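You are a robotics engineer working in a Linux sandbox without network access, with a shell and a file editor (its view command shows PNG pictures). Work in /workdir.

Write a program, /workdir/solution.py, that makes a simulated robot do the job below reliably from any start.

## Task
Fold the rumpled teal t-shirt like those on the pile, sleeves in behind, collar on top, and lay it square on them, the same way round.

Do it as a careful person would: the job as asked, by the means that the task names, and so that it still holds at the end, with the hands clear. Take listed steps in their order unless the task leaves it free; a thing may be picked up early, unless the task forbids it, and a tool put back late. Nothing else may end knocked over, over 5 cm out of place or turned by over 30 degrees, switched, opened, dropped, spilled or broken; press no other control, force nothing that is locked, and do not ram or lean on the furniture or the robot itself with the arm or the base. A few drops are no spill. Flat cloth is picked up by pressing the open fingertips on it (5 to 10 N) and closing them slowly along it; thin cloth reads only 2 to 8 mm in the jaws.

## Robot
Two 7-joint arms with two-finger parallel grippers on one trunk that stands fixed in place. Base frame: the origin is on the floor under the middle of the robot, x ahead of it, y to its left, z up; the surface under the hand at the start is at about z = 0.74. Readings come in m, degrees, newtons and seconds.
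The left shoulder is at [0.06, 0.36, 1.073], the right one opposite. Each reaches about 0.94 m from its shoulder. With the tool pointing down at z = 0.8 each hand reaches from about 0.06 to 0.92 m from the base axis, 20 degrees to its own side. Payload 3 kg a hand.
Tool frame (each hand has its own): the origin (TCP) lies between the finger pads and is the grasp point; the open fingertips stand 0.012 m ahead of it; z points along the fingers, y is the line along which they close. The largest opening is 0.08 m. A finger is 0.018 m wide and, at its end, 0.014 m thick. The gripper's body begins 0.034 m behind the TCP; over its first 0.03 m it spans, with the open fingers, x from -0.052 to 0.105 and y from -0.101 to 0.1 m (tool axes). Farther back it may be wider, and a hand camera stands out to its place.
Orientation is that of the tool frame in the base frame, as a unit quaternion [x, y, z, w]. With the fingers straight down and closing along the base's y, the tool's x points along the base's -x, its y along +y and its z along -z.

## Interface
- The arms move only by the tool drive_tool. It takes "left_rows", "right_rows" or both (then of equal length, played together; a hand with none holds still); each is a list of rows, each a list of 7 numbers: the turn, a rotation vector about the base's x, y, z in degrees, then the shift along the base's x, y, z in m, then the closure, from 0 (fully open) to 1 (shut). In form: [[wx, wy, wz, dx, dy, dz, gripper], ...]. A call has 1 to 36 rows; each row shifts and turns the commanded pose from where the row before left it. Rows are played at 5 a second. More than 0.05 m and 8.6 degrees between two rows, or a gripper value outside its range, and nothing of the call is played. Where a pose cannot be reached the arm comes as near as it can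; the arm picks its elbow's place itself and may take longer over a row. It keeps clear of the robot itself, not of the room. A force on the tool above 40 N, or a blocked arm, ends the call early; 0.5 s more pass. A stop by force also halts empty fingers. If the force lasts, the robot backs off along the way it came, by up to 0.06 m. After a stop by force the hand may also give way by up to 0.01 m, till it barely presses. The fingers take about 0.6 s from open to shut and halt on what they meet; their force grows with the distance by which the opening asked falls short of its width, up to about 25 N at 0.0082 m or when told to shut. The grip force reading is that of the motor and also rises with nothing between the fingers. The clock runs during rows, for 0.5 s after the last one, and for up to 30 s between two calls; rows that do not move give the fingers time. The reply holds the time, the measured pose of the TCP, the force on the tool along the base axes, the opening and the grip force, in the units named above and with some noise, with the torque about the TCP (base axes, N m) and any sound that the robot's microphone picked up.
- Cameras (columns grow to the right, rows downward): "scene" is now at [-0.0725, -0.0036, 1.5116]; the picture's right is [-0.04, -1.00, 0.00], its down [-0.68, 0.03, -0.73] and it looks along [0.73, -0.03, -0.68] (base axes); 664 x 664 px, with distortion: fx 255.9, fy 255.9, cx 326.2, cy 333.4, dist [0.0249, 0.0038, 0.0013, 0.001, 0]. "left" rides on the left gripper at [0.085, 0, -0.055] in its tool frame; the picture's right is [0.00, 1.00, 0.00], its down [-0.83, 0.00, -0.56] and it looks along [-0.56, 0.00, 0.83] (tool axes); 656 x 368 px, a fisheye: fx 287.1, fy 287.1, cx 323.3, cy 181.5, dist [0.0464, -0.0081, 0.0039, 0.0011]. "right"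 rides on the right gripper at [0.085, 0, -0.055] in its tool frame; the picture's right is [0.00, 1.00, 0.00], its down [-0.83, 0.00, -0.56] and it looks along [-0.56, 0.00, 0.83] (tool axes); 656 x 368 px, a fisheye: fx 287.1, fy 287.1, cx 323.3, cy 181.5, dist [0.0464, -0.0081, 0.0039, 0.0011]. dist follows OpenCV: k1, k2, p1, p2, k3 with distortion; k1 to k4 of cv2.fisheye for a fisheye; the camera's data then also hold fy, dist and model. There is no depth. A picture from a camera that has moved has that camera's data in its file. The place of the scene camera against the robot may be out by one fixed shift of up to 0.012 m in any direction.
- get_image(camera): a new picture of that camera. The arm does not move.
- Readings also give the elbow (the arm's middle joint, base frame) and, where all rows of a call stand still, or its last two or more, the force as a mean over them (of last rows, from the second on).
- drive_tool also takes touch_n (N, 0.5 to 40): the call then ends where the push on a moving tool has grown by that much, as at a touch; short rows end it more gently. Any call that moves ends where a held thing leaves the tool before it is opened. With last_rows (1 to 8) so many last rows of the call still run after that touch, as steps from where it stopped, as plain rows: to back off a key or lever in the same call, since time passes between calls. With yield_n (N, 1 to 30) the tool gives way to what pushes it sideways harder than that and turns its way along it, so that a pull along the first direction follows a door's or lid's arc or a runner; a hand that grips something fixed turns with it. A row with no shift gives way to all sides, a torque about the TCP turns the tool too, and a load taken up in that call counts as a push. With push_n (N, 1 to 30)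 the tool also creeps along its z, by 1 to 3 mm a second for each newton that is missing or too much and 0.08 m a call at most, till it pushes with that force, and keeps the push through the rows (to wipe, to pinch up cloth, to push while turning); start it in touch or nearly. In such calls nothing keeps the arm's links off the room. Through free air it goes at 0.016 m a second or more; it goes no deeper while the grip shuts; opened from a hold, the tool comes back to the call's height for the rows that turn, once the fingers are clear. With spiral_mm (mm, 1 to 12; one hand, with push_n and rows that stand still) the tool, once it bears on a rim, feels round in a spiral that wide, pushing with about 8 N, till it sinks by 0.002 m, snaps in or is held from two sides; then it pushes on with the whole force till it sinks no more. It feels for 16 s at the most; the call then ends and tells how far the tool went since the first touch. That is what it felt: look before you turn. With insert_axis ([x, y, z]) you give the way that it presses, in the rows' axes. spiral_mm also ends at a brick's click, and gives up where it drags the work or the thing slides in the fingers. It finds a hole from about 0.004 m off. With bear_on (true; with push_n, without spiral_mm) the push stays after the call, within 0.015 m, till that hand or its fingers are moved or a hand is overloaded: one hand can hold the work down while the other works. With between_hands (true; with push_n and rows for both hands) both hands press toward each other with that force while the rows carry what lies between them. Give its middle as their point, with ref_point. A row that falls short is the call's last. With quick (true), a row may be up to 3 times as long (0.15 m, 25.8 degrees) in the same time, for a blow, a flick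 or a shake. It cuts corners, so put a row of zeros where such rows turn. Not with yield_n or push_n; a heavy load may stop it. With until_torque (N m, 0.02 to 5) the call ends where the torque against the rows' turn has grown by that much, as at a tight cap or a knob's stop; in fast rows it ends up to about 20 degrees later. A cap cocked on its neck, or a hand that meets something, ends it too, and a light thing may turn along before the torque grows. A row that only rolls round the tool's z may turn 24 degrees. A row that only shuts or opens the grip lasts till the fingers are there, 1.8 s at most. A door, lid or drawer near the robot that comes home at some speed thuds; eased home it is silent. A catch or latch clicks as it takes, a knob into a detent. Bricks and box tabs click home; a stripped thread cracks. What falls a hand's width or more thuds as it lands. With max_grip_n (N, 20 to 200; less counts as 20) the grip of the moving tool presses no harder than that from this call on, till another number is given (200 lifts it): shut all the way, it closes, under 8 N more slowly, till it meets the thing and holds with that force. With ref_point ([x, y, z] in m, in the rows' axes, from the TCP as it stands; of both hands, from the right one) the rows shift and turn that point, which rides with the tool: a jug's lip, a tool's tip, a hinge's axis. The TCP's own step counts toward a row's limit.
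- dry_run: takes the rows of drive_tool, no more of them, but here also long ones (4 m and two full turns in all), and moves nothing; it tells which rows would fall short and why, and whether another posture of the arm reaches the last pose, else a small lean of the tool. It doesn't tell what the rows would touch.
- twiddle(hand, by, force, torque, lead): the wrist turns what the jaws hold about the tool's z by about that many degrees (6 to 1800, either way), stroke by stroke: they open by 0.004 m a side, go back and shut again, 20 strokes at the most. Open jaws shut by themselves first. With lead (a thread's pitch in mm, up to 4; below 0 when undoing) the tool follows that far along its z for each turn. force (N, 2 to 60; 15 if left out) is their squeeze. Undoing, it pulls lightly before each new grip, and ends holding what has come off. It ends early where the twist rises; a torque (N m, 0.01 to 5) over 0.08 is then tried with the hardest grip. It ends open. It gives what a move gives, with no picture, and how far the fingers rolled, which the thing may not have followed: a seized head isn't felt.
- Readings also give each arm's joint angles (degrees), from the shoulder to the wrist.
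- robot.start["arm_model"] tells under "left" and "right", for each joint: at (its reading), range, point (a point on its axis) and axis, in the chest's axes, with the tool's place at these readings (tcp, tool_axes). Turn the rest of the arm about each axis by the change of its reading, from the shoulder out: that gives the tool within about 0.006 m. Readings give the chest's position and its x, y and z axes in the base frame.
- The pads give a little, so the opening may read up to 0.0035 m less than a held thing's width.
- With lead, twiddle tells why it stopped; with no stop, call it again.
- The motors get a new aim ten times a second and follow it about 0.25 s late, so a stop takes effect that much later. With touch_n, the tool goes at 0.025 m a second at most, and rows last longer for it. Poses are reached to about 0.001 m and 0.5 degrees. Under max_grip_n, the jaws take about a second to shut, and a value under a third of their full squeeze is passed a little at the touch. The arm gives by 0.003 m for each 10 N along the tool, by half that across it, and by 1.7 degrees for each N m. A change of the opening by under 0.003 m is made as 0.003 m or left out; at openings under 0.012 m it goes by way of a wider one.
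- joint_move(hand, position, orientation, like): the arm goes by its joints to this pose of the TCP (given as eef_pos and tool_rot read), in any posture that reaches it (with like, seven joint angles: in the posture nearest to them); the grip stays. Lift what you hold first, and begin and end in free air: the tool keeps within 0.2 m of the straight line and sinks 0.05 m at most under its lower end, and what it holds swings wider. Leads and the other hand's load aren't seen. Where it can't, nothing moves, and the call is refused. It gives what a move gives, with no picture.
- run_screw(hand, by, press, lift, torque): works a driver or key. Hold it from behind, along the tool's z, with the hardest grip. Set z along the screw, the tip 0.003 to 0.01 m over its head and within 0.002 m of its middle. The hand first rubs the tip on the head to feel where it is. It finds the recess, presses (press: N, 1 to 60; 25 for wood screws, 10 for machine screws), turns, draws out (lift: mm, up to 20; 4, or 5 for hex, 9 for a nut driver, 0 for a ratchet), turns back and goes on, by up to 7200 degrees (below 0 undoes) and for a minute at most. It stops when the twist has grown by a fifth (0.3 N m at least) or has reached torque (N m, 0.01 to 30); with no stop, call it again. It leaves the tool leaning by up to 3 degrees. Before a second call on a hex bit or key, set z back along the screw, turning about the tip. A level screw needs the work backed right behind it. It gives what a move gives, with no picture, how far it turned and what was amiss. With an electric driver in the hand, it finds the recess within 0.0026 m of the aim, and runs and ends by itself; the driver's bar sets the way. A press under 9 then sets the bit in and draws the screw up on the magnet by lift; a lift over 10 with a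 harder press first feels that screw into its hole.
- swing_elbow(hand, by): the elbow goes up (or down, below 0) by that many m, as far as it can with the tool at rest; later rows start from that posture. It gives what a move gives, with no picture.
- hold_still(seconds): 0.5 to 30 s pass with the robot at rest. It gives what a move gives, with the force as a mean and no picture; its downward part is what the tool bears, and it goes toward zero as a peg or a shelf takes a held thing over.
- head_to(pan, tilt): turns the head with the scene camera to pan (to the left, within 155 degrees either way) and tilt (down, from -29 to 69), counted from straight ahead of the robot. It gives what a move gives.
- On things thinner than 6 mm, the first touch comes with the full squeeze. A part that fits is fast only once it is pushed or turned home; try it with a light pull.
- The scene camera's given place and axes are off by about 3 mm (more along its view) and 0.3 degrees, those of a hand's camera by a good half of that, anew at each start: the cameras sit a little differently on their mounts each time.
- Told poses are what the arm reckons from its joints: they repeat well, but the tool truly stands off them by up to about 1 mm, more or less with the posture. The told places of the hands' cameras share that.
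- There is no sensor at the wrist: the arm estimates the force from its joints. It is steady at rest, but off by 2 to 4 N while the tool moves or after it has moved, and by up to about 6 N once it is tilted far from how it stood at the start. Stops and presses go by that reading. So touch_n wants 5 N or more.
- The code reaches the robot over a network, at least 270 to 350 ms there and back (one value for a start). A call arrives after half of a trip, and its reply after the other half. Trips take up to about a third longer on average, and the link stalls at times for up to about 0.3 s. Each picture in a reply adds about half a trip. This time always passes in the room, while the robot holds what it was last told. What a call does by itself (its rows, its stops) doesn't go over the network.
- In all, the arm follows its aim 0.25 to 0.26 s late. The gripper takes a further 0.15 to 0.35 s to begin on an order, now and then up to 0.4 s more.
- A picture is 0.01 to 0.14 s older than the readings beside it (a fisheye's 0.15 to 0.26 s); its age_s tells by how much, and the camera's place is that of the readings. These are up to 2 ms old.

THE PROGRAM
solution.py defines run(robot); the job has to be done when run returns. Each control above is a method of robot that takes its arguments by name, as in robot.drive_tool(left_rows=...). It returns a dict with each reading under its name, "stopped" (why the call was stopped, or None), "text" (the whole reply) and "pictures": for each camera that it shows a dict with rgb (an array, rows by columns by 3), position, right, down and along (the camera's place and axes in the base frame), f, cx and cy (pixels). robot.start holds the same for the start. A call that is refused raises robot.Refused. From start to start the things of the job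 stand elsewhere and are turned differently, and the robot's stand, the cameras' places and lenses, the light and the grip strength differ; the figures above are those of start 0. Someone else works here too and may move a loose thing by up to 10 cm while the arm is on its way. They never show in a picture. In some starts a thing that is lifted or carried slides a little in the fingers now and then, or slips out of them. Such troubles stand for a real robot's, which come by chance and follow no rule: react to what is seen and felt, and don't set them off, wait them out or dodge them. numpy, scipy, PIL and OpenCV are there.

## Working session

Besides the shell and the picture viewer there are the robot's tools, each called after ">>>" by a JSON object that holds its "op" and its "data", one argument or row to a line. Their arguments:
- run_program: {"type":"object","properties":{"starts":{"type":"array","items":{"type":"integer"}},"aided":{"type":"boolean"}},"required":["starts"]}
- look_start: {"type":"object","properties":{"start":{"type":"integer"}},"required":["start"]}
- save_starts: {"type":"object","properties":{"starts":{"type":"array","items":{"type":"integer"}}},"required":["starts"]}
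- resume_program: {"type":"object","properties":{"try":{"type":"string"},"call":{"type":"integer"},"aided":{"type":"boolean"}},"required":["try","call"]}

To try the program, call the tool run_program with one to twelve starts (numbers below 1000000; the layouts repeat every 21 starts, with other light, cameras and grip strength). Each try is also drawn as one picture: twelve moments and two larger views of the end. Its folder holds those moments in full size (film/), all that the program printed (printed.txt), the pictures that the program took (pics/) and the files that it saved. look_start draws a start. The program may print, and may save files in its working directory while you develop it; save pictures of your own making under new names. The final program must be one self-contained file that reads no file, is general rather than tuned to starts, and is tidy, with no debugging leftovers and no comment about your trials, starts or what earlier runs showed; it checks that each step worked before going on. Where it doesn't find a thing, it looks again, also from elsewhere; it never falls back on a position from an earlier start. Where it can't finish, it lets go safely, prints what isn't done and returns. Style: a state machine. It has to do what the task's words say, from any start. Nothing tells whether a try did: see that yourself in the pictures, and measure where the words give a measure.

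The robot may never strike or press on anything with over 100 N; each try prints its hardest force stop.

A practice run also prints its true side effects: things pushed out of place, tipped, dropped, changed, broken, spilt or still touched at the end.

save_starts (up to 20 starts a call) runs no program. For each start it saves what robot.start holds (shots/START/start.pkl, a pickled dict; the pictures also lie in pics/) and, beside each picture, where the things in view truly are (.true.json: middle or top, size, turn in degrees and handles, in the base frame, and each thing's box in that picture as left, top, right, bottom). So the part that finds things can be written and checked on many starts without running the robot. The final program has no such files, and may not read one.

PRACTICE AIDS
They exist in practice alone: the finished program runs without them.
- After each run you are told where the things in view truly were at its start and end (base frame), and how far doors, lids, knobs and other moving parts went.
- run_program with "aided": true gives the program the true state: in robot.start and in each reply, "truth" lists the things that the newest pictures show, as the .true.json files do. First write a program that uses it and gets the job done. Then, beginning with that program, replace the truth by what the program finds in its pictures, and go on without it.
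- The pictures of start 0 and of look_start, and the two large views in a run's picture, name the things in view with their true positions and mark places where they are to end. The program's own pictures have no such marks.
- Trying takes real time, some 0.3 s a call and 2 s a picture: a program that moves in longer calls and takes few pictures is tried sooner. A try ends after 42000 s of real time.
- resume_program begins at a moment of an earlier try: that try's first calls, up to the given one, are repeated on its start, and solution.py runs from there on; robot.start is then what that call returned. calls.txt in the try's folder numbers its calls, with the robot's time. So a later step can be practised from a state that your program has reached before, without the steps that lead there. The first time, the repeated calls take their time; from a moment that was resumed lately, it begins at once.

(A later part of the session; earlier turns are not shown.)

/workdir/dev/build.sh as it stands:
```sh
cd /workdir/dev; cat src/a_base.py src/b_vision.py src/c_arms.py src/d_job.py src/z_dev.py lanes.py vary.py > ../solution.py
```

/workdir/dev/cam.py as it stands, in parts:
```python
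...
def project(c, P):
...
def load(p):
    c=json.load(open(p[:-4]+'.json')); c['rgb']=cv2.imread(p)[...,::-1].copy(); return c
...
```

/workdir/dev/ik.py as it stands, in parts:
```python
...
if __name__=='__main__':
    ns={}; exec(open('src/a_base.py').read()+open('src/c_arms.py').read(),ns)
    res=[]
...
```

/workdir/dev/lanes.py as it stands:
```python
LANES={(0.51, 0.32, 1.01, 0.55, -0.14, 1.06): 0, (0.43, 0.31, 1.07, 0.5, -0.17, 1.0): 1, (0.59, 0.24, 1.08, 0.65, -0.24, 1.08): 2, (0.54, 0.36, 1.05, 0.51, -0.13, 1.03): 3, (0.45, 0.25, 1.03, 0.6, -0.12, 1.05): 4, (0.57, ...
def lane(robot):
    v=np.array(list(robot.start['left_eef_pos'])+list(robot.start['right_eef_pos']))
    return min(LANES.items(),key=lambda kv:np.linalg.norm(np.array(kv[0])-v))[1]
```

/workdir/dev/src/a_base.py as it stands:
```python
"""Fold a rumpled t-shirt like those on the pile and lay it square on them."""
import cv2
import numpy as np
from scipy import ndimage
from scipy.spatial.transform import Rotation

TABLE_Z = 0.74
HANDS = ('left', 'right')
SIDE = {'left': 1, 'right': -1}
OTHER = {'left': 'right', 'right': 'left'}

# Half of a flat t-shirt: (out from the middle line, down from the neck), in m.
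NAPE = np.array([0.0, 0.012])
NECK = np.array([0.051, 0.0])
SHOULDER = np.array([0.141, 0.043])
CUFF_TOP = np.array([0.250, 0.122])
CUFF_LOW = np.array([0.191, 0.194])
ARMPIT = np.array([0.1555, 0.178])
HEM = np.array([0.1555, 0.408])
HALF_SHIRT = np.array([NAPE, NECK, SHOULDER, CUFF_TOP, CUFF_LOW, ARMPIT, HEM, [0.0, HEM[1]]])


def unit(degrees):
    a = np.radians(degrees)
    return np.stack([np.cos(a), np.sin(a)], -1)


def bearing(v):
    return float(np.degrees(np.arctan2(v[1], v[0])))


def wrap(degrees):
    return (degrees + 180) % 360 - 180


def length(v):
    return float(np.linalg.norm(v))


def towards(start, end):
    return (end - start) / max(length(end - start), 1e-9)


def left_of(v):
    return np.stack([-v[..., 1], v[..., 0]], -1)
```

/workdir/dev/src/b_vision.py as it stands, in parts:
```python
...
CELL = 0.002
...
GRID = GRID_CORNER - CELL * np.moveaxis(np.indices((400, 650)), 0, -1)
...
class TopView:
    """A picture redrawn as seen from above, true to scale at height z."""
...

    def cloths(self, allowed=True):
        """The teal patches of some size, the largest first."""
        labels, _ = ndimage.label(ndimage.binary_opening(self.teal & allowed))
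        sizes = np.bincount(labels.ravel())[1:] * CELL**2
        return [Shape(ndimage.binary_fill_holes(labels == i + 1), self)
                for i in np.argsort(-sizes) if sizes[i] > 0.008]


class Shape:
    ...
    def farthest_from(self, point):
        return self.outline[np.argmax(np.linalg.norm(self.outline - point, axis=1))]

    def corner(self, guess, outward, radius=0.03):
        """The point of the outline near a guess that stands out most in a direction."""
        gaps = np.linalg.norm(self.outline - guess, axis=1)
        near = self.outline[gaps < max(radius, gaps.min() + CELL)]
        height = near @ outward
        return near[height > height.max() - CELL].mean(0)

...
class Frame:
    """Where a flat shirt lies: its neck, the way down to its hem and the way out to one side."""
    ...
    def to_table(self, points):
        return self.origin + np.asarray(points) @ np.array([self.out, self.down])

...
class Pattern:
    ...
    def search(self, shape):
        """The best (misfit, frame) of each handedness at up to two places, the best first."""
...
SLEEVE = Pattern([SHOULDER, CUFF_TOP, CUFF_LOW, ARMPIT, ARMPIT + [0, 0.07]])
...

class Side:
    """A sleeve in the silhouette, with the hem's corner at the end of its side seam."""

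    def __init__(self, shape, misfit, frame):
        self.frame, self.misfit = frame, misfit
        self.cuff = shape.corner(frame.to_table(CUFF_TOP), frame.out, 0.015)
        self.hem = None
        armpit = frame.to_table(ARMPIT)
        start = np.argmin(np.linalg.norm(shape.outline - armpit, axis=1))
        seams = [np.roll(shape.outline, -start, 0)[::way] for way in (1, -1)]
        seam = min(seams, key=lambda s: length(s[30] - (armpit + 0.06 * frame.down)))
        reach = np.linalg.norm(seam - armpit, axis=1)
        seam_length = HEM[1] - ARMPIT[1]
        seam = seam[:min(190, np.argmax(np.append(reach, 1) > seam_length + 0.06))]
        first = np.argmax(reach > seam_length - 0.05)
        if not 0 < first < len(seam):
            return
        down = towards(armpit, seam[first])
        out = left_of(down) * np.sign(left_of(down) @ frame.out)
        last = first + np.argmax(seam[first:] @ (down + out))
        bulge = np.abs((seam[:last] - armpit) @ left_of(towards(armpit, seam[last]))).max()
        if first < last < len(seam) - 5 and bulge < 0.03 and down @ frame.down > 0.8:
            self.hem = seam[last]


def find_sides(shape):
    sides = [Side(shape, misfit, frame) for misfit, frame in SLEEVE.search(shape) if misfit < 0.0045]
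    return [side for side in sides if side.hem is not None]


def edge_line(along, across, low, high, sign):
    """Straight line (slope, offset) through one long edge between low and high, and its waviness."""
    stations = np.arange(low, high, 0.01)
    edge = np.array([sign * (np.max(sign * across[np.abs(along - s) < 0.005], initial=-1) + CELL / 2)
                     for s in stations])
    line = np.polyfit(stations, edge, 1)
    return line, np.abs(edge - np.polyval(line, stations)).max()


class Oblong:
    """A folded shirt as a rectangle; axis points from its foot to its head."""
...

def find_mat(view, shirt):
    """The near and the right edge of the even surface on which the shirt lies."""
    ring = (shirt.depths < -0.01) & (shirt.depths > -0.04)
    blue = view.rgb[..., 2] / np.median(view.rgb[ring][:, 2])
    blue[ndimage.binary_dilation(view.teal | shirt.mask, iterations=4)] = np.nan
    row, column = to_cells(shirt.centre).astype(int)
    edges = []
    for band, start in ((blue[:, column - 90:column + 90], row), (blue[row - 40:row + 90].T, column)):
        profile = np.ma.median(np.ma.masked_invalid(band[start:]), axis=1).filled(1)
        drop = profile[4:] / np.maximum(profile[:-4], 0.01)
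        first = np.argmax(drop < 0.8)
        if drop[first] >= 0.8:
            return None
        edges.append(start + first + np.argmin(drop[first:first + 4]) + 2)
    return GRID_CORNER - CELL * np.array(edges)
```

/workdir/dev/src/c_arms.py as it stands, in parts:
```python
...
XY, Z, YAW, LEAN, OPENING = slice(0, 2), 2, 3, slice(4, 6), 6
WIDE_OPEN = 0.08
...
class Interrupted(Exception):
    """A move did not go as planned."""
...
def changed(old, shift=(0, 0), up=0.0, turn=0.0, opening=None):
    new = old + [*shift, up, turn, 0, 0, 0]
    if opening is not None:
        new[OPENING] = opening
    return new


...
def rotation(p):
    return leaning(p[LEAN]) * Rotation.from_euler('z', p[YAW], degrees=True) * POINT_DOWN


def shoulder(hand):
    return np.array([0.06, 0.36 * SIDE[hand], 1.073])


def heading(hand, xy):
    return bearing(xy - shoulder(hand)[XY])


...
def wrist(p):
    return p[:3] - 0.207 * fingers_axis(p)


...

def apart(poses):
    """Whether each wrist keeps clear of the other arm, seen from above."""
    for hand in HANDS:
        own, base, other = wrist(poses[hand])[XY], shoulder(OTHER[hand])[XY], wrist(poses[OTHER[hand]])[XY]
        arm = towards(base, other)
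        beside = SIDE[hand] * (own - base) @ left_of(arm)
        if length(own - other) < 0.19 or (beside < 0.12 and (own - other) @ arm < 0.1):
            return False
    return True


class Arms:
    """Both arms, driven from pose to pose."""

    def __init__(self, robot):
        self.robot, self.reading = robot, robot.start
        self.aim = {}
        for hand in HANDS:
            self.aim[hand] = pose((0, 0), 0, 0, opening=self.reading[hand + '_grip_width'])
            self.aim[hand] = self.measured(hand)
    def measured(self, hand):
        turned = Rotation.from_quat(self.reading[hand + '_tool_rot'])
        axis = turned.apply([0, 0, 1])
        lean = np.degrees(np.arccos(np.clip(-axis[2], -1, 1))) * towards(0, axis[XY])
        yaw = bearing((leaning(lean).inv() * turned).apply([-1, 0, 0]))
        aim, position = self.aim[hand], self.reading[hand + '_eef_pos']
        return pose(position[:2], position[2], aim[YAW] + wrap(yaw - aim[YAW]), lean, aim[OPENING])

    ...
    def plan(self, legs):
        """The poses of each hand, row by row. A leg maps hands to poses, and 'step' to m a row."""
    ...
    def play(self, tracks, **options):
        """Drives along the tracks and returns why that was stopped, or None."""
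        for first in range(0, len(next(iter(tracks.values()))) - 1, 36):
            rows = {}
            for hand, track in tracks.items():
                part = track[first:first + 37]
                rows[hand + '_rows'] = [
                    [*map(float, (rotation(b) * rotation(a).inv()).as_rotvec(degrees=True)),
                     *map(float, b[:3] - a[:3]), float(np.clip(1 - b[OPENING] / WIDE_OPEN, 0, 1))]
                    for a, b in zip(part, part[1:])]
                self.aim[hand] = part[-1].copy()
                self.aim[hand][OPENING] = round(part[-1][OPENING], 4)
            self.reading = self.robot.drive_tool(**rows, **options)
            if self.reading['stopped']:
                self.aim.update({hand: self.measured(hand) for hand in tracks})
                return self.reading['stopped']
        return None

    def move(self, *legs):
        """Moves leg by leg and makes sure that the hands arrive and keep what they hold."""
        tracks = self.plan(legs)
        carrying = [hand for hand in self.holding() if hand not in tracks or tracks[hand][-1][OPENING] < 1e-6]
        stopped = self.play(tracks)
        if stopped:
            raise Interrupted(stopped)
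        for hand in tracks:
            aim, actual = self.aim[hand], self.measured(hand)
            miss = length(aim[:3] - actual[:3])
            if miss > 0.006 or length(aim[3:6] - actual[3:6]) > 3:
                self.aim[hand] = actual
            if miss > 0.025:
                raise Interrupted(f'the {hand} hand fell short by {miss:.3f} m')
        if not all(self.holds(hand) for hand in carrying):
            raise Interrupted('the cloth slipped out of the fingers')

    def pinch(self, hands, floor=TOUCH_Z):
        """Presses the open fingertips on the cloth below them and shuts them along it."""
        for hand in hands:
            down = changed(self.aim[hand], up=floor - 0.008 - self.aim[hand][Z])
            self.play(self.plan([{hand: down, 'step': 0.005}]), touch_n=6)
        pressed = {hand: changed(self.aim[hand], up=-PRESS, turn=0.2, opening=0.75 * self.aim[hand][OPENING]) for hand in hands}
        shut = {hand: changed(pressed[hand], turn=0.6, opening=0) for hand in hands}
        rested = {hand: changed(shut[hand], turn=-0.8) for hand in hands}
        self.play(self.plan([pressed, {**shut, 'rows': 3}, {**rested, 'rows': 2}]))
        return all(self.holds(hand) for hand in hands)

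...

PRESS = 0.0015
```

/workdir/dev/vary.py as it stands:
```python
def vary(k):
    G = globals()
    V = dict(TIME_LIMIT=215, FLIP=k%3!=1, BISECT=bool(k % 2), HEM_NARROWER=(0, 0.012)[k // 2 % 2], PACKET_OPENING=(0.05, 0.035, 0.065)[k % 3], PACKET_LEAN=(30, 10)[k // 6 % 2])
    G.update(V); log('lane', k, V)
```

View /workdir/dev/o.png

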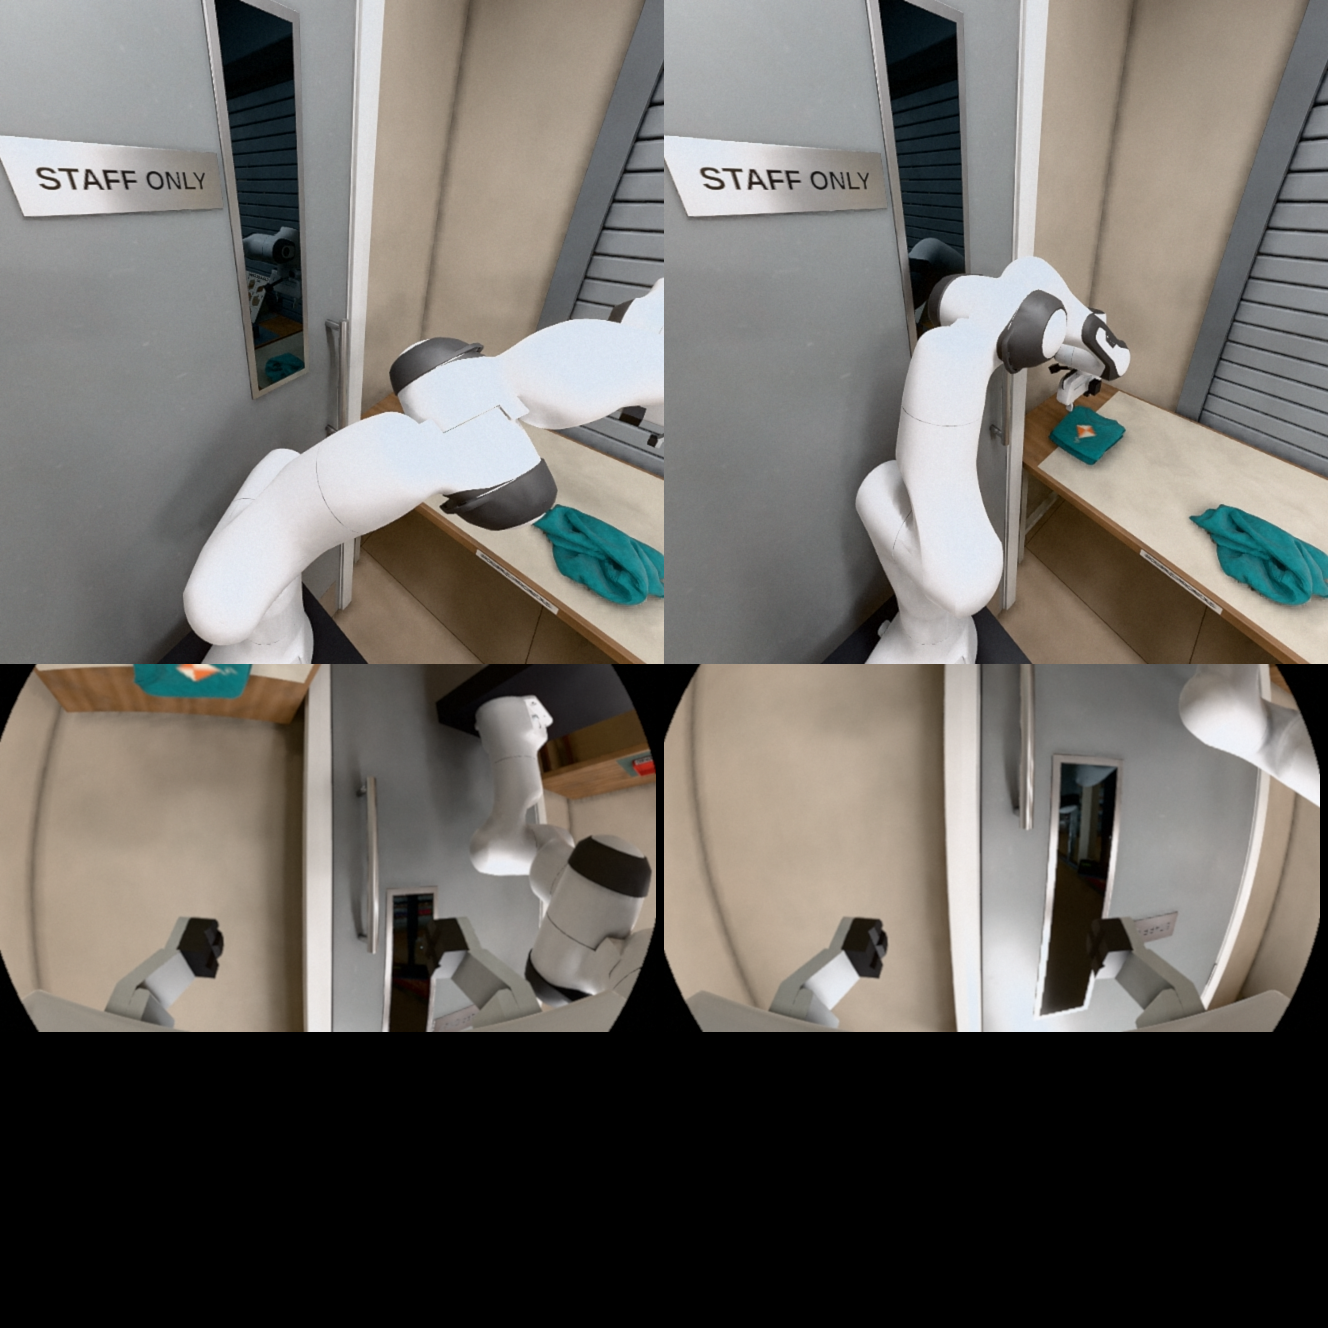

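```bash
cd /workdir/dev; python3 - <<'E'
from cam import *
from scipy.optimize import least_squares
C={n:load(f'/workdir/runs/011_start8/{n}.png') for n in('p1_scene','p4_scene','p2_left','p3_left')}
def tri(obs):
    r=least_squares(lambda P:np.concatenate([project(C[n],P)-uv for n,uv in obs]),[0.4,0.5,1.1]); return np.round(r.x,3),np.round(r.fun,1)
print('top',tri([('p1_scene',(344,321)),('p2_left',(372,288)),('p3_left',(364,164))]))
print('bottom',tri([('p4_scene',(343,445)),('p2_left',(372,114))]))
print('window near-bottom',tri([('p1_scene',(309,374)),('p2_left',(387,225)),('p3_left',(390,92))]))
print('window bottom2',tri([('p1_scene',(253,398)),('p2_left',(437,223)),('p3_left',(459,96))]))
E
```

```text
top (array([0.376, 0.492, 1.272]), array([-1.4,  3. ,  0.6,  0.9, -1.7,  1.3]))
bottom (array([0.38 , 0.484, 0.931]), array([ 0.1,  1.8, -1. ,  1.2]))
window near-bottom (array([0.315, 0.536, 1.153]), array([-0.3,  0.7,  0.3,  1.2, -0.5, -0.5]))
window bottom2 (array([0.171, 0.54 , 1.154]), array([-0.2,  3.5, -0.7,  1.2, -1.8,  1.8]))
```

```bash
cd /workdir; sed -n 1,6p dev/e5.py; sed -n 14,30p dev/e5.py; for k in 0 1 2 3 4 5 6 7 8 9 10 11; do f=runs/007_start$k/log.txt; [ -f $f ] && head -1 $f; done; cat runs/007_start0/log.txt | cut -c1-100
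```

```text
def run(robot):
    import re
    b=Bot(robot); k=lane(robot)
    xc=(0.615,0.665,0.70)[k//4]; y=(-0.15,-0.05,0.08,0.19)[k%4]
    b.path({'left':[pose('left',[0.68,0.2,0.95],-60,0)],'right':[pose('right',[0.55,-0.2,0.95],50,0)]})
    def dry(P):
        for t in (-18,0,18):
            F=([xc+0.075,y,0.76],tool(yaw,t))
            if span('left',*F)>0.712: continue
            log('%10s'%str((yaw,t)).replace(' ',''),*['%9s'%dry({'left':F,'right':([xc-0.075,y,0.76],tool(*n))}) for n in N])
    log(b.last['time'],robot.hold_still(seconds=0.5)['time'])
xc 0.615 y -0.15
xc 0.615 y -0.05
xc 0.615 y 0.08
xc 0.615 y 0.19
xc 0.665 y -0.15
xc 0.665 y -0.05
xc 0.665 y 0.08
xc 0.665 y 0.19
xc 0.7 y -0.15
xc 0.7 y -0.05
xc 0.7 y 0.08
xc 0.7 y 0.19
xc 0.615 y -0.15
far \ near    (0,18)   (30,18)   (60,18)   (90,18)    (90,0) (180,-35) (135,-30)
(-180,-18)       A44       A18        A8       A19        ok       A73        ok
  (-90,18)        ok        ok        ok        ok       A12        ok        ok
  (-60,18)        ok        ok        ok        ok       A12       A33       A45
  (-30,18)       A13        ok        ok        ok       A14       A47       A72
    (0,18)       A30       A12       A12       A14       A48       A62       A86
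2.6 18.0
```

```bash
cd /workdir/dev; python3 seq.py 009 0,4,5,10,11 'scene' 4 330
```

```text
22
```

View /workdir/dev/o.png

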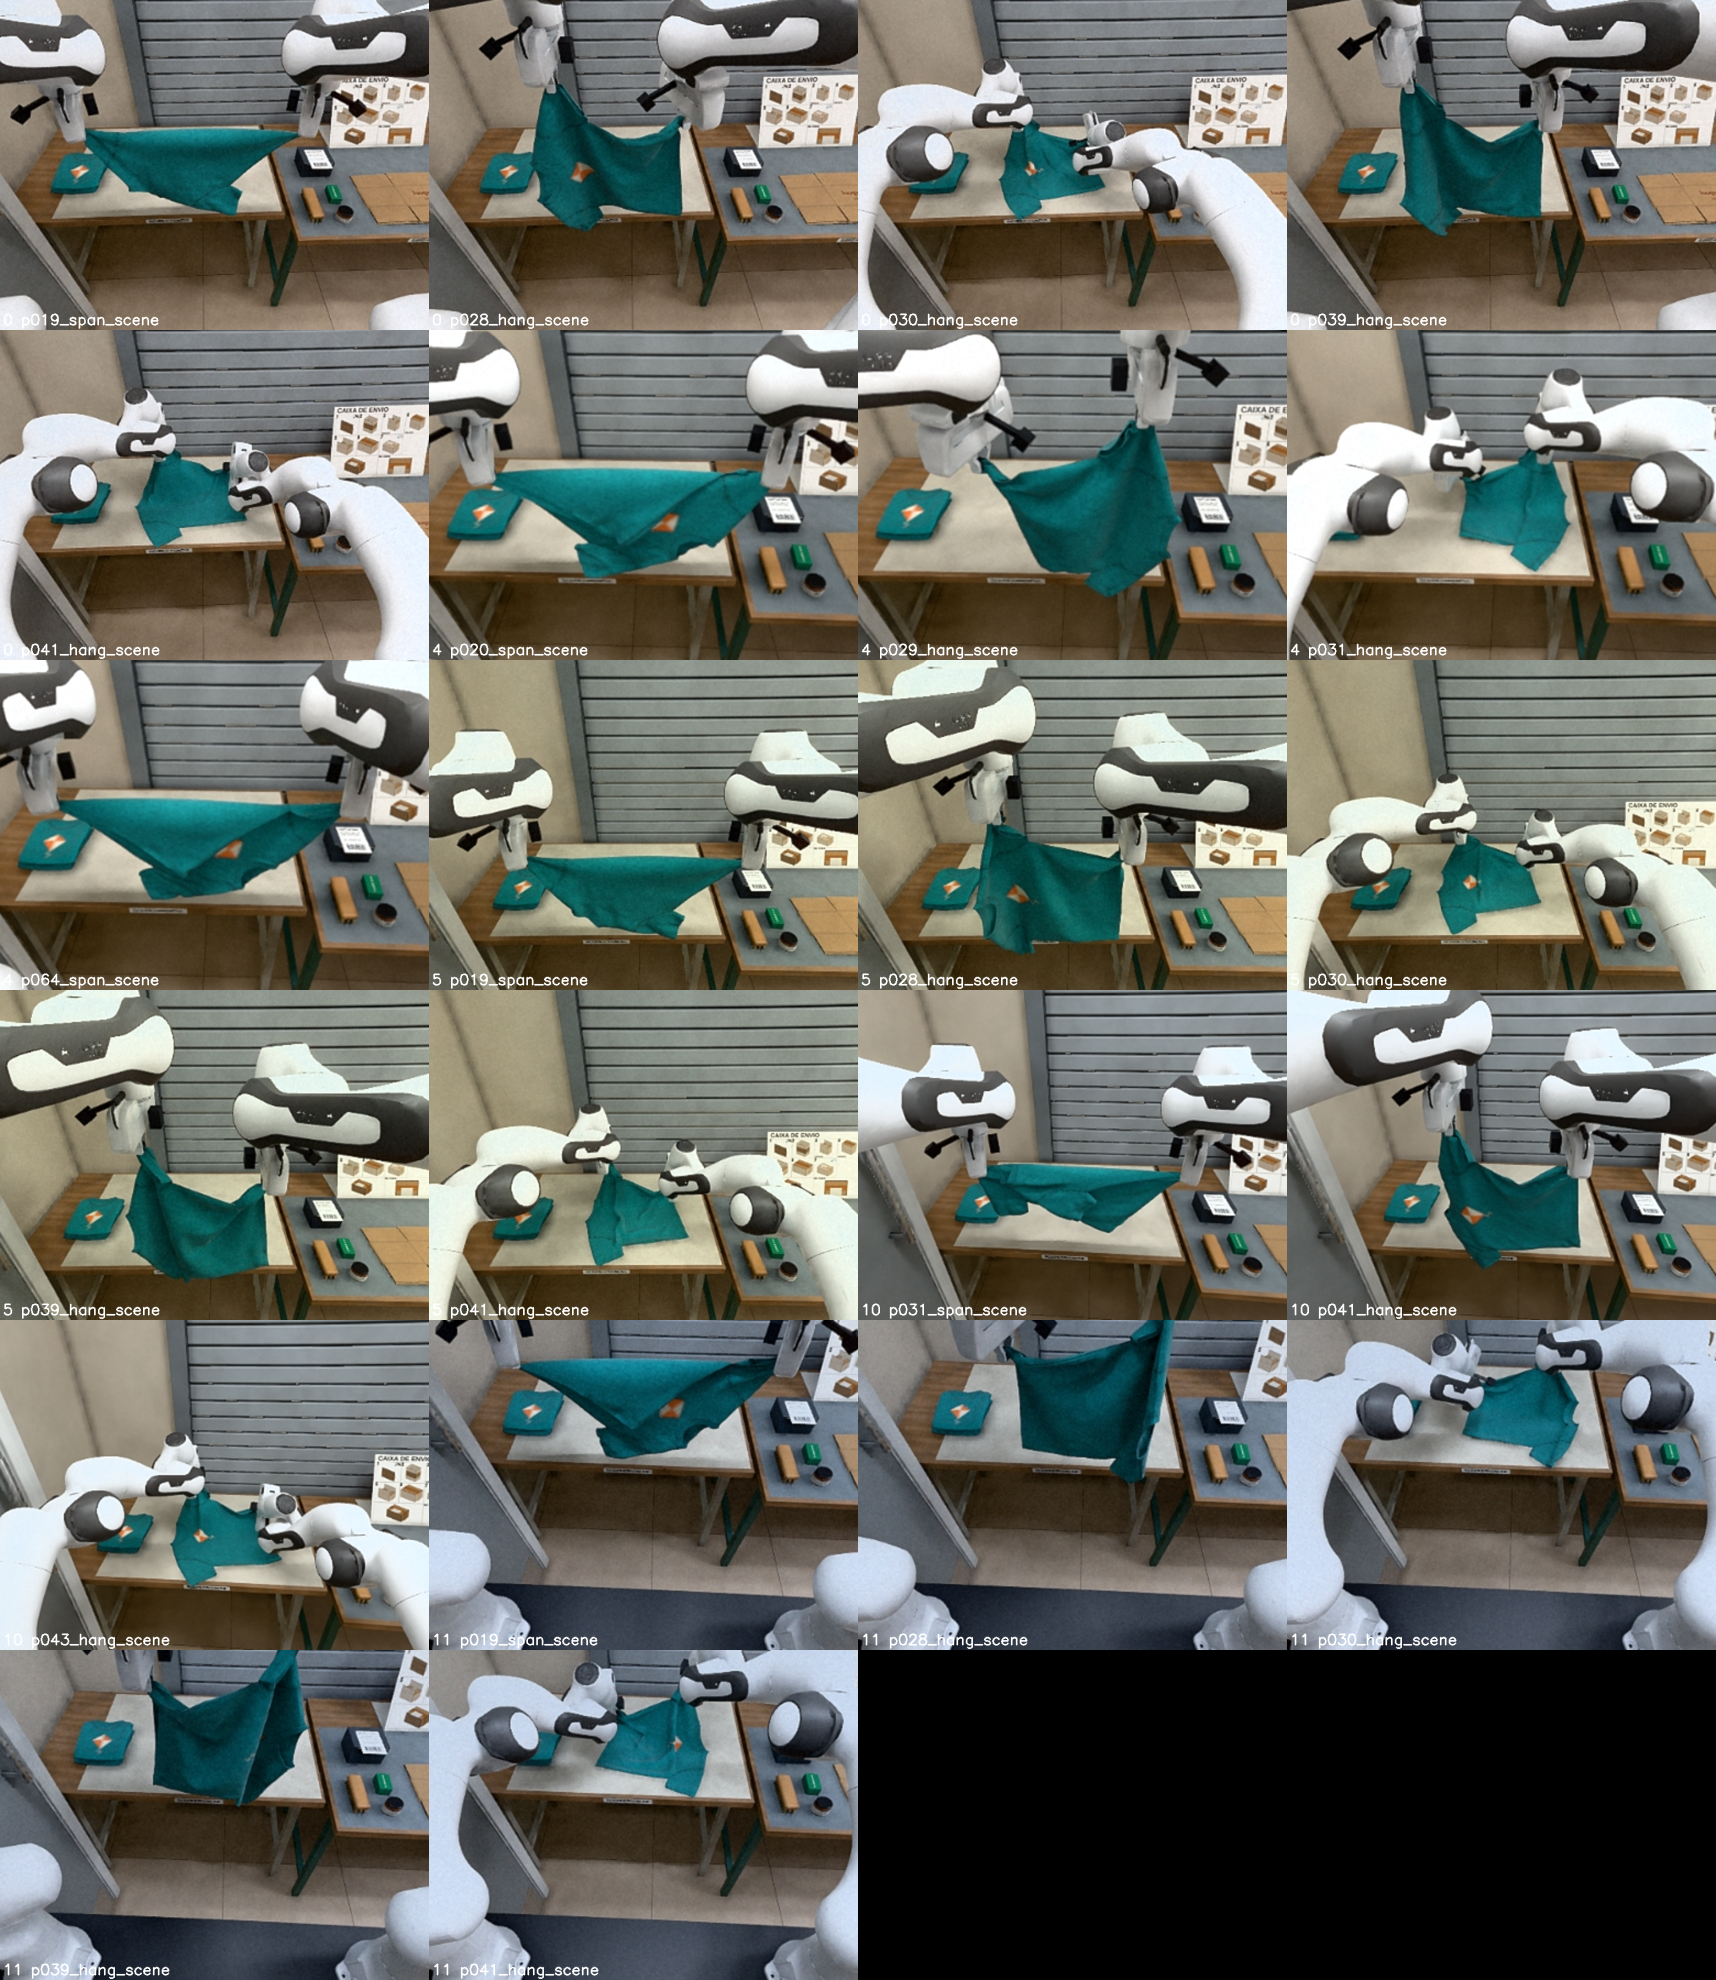

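```bash
cd /workdir; for k in 3 7 4; do cut -c1-90 runs/007_start$k/log.txt | grep -E 'xc|far|\(-(120|90|60|30),'; done
```

```text
xc 0.615 y 0.19
far \ near    (0,18)   (30,18)   (60,18)   (90,18)    (90,0) (180,-35) (135,-30)
(-120,-18)       A96       A95       A62       A62      A110       A92      A169
  (-120,0)        ok        ok        ok       A14       A96        ok      A118
 (-120,18)        ok        ok        ok        ok       A21        ok        ok
 (-90,-18)       A62       A62       A62       A62      A145      A146      A158
   (-90,0)        ok        ok        ok       A14       A95        ok      A118
  (-90,18)        ok        ok        ok        ok       A48        ok       A40
 (-60,-18)        ok        ok        ok       A47      A110        ok        ok
   (-60,0)        ok        ok        ok       A14       A96        ok      A118
  (-60,18)        ok        ok        ok        ok       A48        ok       A96
 (-30,-18)        ok        ok        ok        ok       A96        ok        ok
   (-30,0)       A11        ok        ok       A14       A96        ok      A118
  (-30,18)       A71       A23        ok        ok       A47      A146      A118
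xc 0.665 y 0.19
far \ near    (0,18)   (30,18)   (60,18)   (90,18)    (90,0) (180,-35) (135,-30)
(-120,-18)      A145       A97       A94       A95      A145      A154      A178
  (-120,0)       A48       A14       A14       A49       A97        ok      A136
 (-120,18)        ok        ok        ok        ok       A49        ok        ok
 (-90,-18)       A97       A62       A97       A97      A145      A146      A178
   (-90,0)       A48       A14       A14       A49       A97        ok      A136
  (-90,18)        ok        ok        ok        ok       A49        ok       A79
 (-60,-18)       A14        ok       A14       A62      A110        ok      A157
   (-60,0)       A48       A24       A14       A47       A97        ok      A135
  (-60,18)        ok        ok        ok        ok       A49        ok      A119
 (-30,-18)        ok        ok        ok       A23       A97        ok       A79
   (-30,0)       A45       A14       A14       A49       A97        ok      A136
  (-30,18)       A48       A14       A14        ok       A71      A146      A135
xc 0.665 y -0.15
far \ near    (0,18)   (30,18)   (60,18)   (90,18)    (90,0) (180,-35) (135,-30)
```

```bash
cd /workdir/dev; cp -r src src_009; python3 - <<'E'
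import re
def sub(p,a,b,n=1):
    s=open(p).read(); assert a in s,(p,a); open(p,'w').write(s.replace(a,b) if n==0 else s.replace(a,b,n))
p='src/a_base.py'
sub(p,"NECK = np.array([0.051, 0.0])","NECK = np.array([0.053, 0.0])")
sub(p,"[0.250, 0.122]","[0.251, 0.119]"); sub(p,"[0.191, 0.194]","[0.194, 0.195]"); sub(p,"[0.1555, 0.178]","[0.157, 0.182]"); sub(p,"[0.1555, 0.408]","[0.157, 0.434]")
p='src/b_vision.py'
sub(p,'''    def cloths(self, allowed=True):''','''    def print_near(self, guess, radius):
        """The middle of the orange print that lies nearest to a guess, or None."""
        labels, count = ndimage.label(ndimage.binary_dilation(self.orange, iterations=4))
        marks = [GRID[(labels == i + 1) & self.orange] for i in range(count)]
        middles = [mark.mean(0) for mark in marks if 2e-4 < len(mark) * CELL**2 < 3e-3]
        return min((m for m in middles if length(m - guess) < radius), key=lambda m: length(m - guess), default=None)

    def cloths(self, allowed=True):''')
s=open(p).read()
a=s.index('class Side:'); b=s.index('def edge_line')
s=s[:a]+'''class Side:
    """The top of a sleeve's cuff and the hem's corner below it."""

    def __init__(self, frame, cuff, hem):
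        self.frame, self.cuff, self.hem = frame, cuff, hem


def end_of_seam(shape, frame):
    """Follows the outline down from an armpit to the hem's corner; None where there is none."""
    armpit = frame.to_table(ARMPIT)
    start = np.argmin(np.linalg.norm(shape.outline - armpit, axis=1))
    seams = [np.roll(shape.outline, -start, 0)[::way] for way in (1, -1)]
    seam = min(seams, key=lambda s: length(s[30] - (armpit + 0.06 * frame.down)))
    reach = np.linalg.norm(seam - armpit, axis=1)
    seam_length = HEM[1] - ARMPIT[1]
    seam = seam[:min(200, np.argmax(np.append(reach, 1) > seam_length + 0.045))]
    first = np.argmax(reach > seam_length - 0.055)
    if not 0 < first < len(seam):
        return None
    down = towards(armpit, seam[first])
    out = left_of(down) * np.sign(left_of(down) @ frame.out)
    last = first + np.argmax(seam[first:] @ (down + out))
    bulge = np.abs((seam[:last] - armpit) @ left_of(towards(armpit, seam[last]))).max()
    return seam[last] if first < last < len(seam) - 5 and bulge < 0.03 and down @ frame.down > 0.8 else None


def find_sides(shape):
    """The sides of the shirt that show in its silhouette from the cuff to the hem."""
    sides = [Side(frame, shape.corner(frame.to_table(CUFF_TOP), frame.out, 0.015), end_of_seam(shape, frame))
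             for misfit, frame in SLEEVE.search(shape) if misfit < 0.0045]
    return [side for side in sides if side.hem is not None]


def side_of_triangle(shape):
    """The side of a shirt that lies doubled along its diagonal: from the apex to the nearer end."""
    end = shape.farthest_from(shape.centre)
    ends = [end, shape.farthest_from(end)]
    apex = shape.outline[np.argmax(np.abs((shape.outline - end) @ left_of(towards(*ends))))]
    hem = min(ends, key=lambda point: length(point - apex))
    if shape.area < 0.07 or abs(length(hem - apex) - length(HEM - CUFF_TOP)) > 0.04:
        return []
    mirror = np.sign((apex - shape.centre) @ left_of(hem - apex))
    down = unit(bearing(hem - apex) + mirror * (bearing(HEM - CUFF_TOP) - 90))
    out = mirror * left_of(down)
    return [Side(Frame(apex - CUFF_TOP[0] * out - CUFF_TOP[1] * down, down, out), apex, hem)]


'''+s[b:]
s=s.replace('''def find_mat(view''','''def print_height(pictures, guess):
    """The height at which two pictures from different places show a print at the same spot."""
    levels = (TABLE_Z, TABLE_Z + 0.06)
    spots = [[TopView(picture, z).print_near(guess, 0.12) for picture in pictures] for z in levels]
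    if any(spot is None for pair in spots for spot in pair):
        return None
    low, high = (first - second for first, second in spots)
    return levels[0] + (levels[1] - levels[0]) * (low @ (low - high)) / length(low - high)**2


def find_mat(view''')
open(p,'w').write(s)

p='src/c_arms.py'
s=open(p).read()
a=s.index('def apart(poses)'); b=s.index('class Arms:')
s=s[:a]+'''def clearance(poses):
    """How far each wrist keeps from the other arm, seen from above."""
    gaps = []
    for hand in HANDS:
        own, base, other = wrist(poses[hand])[XY], shoulder(OTHER[hand])[XY], wrist(poses[OTHER[hand]])[XY]
        arm = towards(base, other)
        beside = SIDE[hand] * (own - base) @ left_of(arm)
        gaps.append(beside if (own - other) @ arm < 0 or beside < 0 else length(own - other))
    return min(gaps)


def rows_along(track):
    return [[*map(float, (rotation(b) * rotation(a).inv()).as_rotvec(degrees=True)), *map(float, b[:3] - a[:3]),
             float(np.clip(1 - b[OPENING] / WIDE_OPEN, 0, 1))] for a, b in zip(track, track[1:])]


'''+s[b:]
a=s.index("            rows = {}\n"); b=s.index("            self.reading = self.robot.drive_tool")
s=s[:a]+'''            rows = {}
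            for hand, track in tracks.items():
                part = track[first:first + 37]
                rows[hand + '_rows'] = rows_along(part)
                self.aim[hand] = changed(part[-1], opening=round(part[-1][OPENING], 4))
'''+s[b:]
s=s.replace('''    def move(self, *legs):''','''    def can_reach(self, *legs):
        """Whether the arms could go through these legs without falling short or meeting each other."""
        tracks = self.plan(legs)
        count = len(next(iter(tracks.values())))
        picks = np.unique(np.linspace(0, count - 1, 25).round().astype(int))
        rows = {hand + '_rows': rows_along([track[i] for i in picks]) for hand, track in tracks.items()}
        return 'every row is in reach' in self.robot.dry_run(**rows)['text']

    def set_elbow(self, hand, inward, slack=12):
        """Swings the elbow round, with the tool at rest, till the upper arm is rolled inward by some degrees."""
        joints, aim = np.array(self.reading[hand + '_joint angles']), self.aim[hand]
        if abs(joints[2] + inward) > slack:
            joints[[0, 2, 4]] = -SIDE[hand] * heading(hand, aim[XY]) + 0.65 * inward, -inward, 0.6 * inward
            self.reading = self.robot.joint_move(hand=hand, position=aim[:3].tolist(), like=joints.tolist(),
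                                                 orientation=rotation(aim).as_quat().tolist())
            if self.reading['stopped']:
                self.aim[hand] = self.measured(hand)
                raise Interrupted(self.reading['stopped'])

    def move(self, *legs):''')
s=s.replace("\n\nPRESS = 0.0015\n","").replace("up=-PRESS","up=-0.0015")
open(p,'w').write(s)
E
tail -20 src/c_arms.py
```

```text
    def pinch(self, hands, floor=TOUCH_Z):
        """Presses the open fingertips on the cloth below them and shuts them along it."""
        for hand in hands:
            down = changed(self.aim[hand], up=floor - 0.008 - self.aim[hand][Z])
            self.play(self.plan([{hand: down, 'step': 0.005}]), touch_n=6)
        pressed = {hand: changed(self.aim[hand], up=-0.0015, turn=0.2, opening=0.75 * self.aim[hand][OPENING]) for hand in hands}
        shut = {hand: changed(pressed[hand], turn=0.6, opening=0) for hand in hands}
        rested = {hand: changed(shut[hand], turn=-0.8) for hand in hands}
        self.play(self.plan([pressed, {**shut, 'rows': 3}, {**rested, 'rows': 2}]))
        return all(self.holds(hand) for hand in hands)

    def releasing(self, poses, opening=0.03, shift=(0, 0)):
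        """Legs that open the fingers at these poses and lift them clear of the cloth."""
        opened = {hand: changed(p, turn=0.6, opening=opening) for hand, p in poses.items()}
        return [{**opened, 'rows': 2},
                {**{hand: changed(p, shift, up=0.003) for hand, p in opened.items()}, 'rows': 2},
                {hand: changed(p, shift, up=0.06) for hand, p in opened.items()} | {'step': 0.03}]
```

```bash
cd /workdir/dev; ls; ls src src_009; cat build.sh; wc -l src/*; cat src/a_base.py
```

```text
big.py
build.sh
cam.py
common.py
e1.py
e2.py
e3.py
e4.py
e5.py
e6.py
e7.py
fake.py
fake2.py
ik.py
lanes.py
lib.py
o.png
replay.py
seq.py
src
src_009
t1.py
t2.py
v0.py
v1.py
vary.py
vis.py
src:
a_base.py
b_vision.py
c_arms.py
d_job.py
z_dev.py

src_009:
a_base.py
b_vision.py
c_arms.py
d_job.py
z_dev.py
cd /workdir/dev; cat src/a_base.py src/b_vision.py src/c_arms.py src/d_job.py src/z_dev.py lanes.py vary.py > ../solution.py
   47 src/a_base.py
  282 src/b_vision.py
  186 src/c_arms.py
  443 src/d_job.py
   47 src/z_dev.py
 1005 total
"""Fold a rumpled t-shirt like those on the pile and lay it square on them."""
import cv2
import numpy as np
from scipy import ndimage
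from scipy.spatial.transform import Rotation

TABLE_Z = 0.74
HANDS = ('left', 'right')
SIDE = {'left': 1, 'right': -1}
OTHER = {'left': 'right', 'right': 'left'}

# Half of a flat t-shirt: (out from the middle line, down from the neck), in m.
NAPE = np.array([0.0, 0.012])
NECK = np.array([0.053, 0.0])
SHOULDER = np.array([0.141, 0.043])
CUFF_TOP = np.array([0.251, 0.119])
CUFF_LOW = np.array([0.194, 0.195])
ARMPIT = np.array([0.157, 0.182])
HEM = np.array([0.157, 0.434])
HALF_SHIRT = np.array([NAPE, NECK, SHOULDER, CUFF_TOP, CUFF_LOW, ARMPIT, HEM, [0.0, HEM[1]]])


def unit(degrees):
    a = np.radians(degrees)
    return np.stack([np.cos(a), np.sin(a)], -1)


def bearing(v):
    return float(np.degrees(np.arctan2(v[1], v[0])))


def wrap(degrees):
    return (degrees + 180) % 360 - 180


def length(v):
    return float(np.linalg.norm(v))


def towards(start, end):
    return (end - start) / max(length(end - start), 1e-9)


def left_of(v):
    return np.stack([-v[..., 1], v[..., 0]], -1)
```

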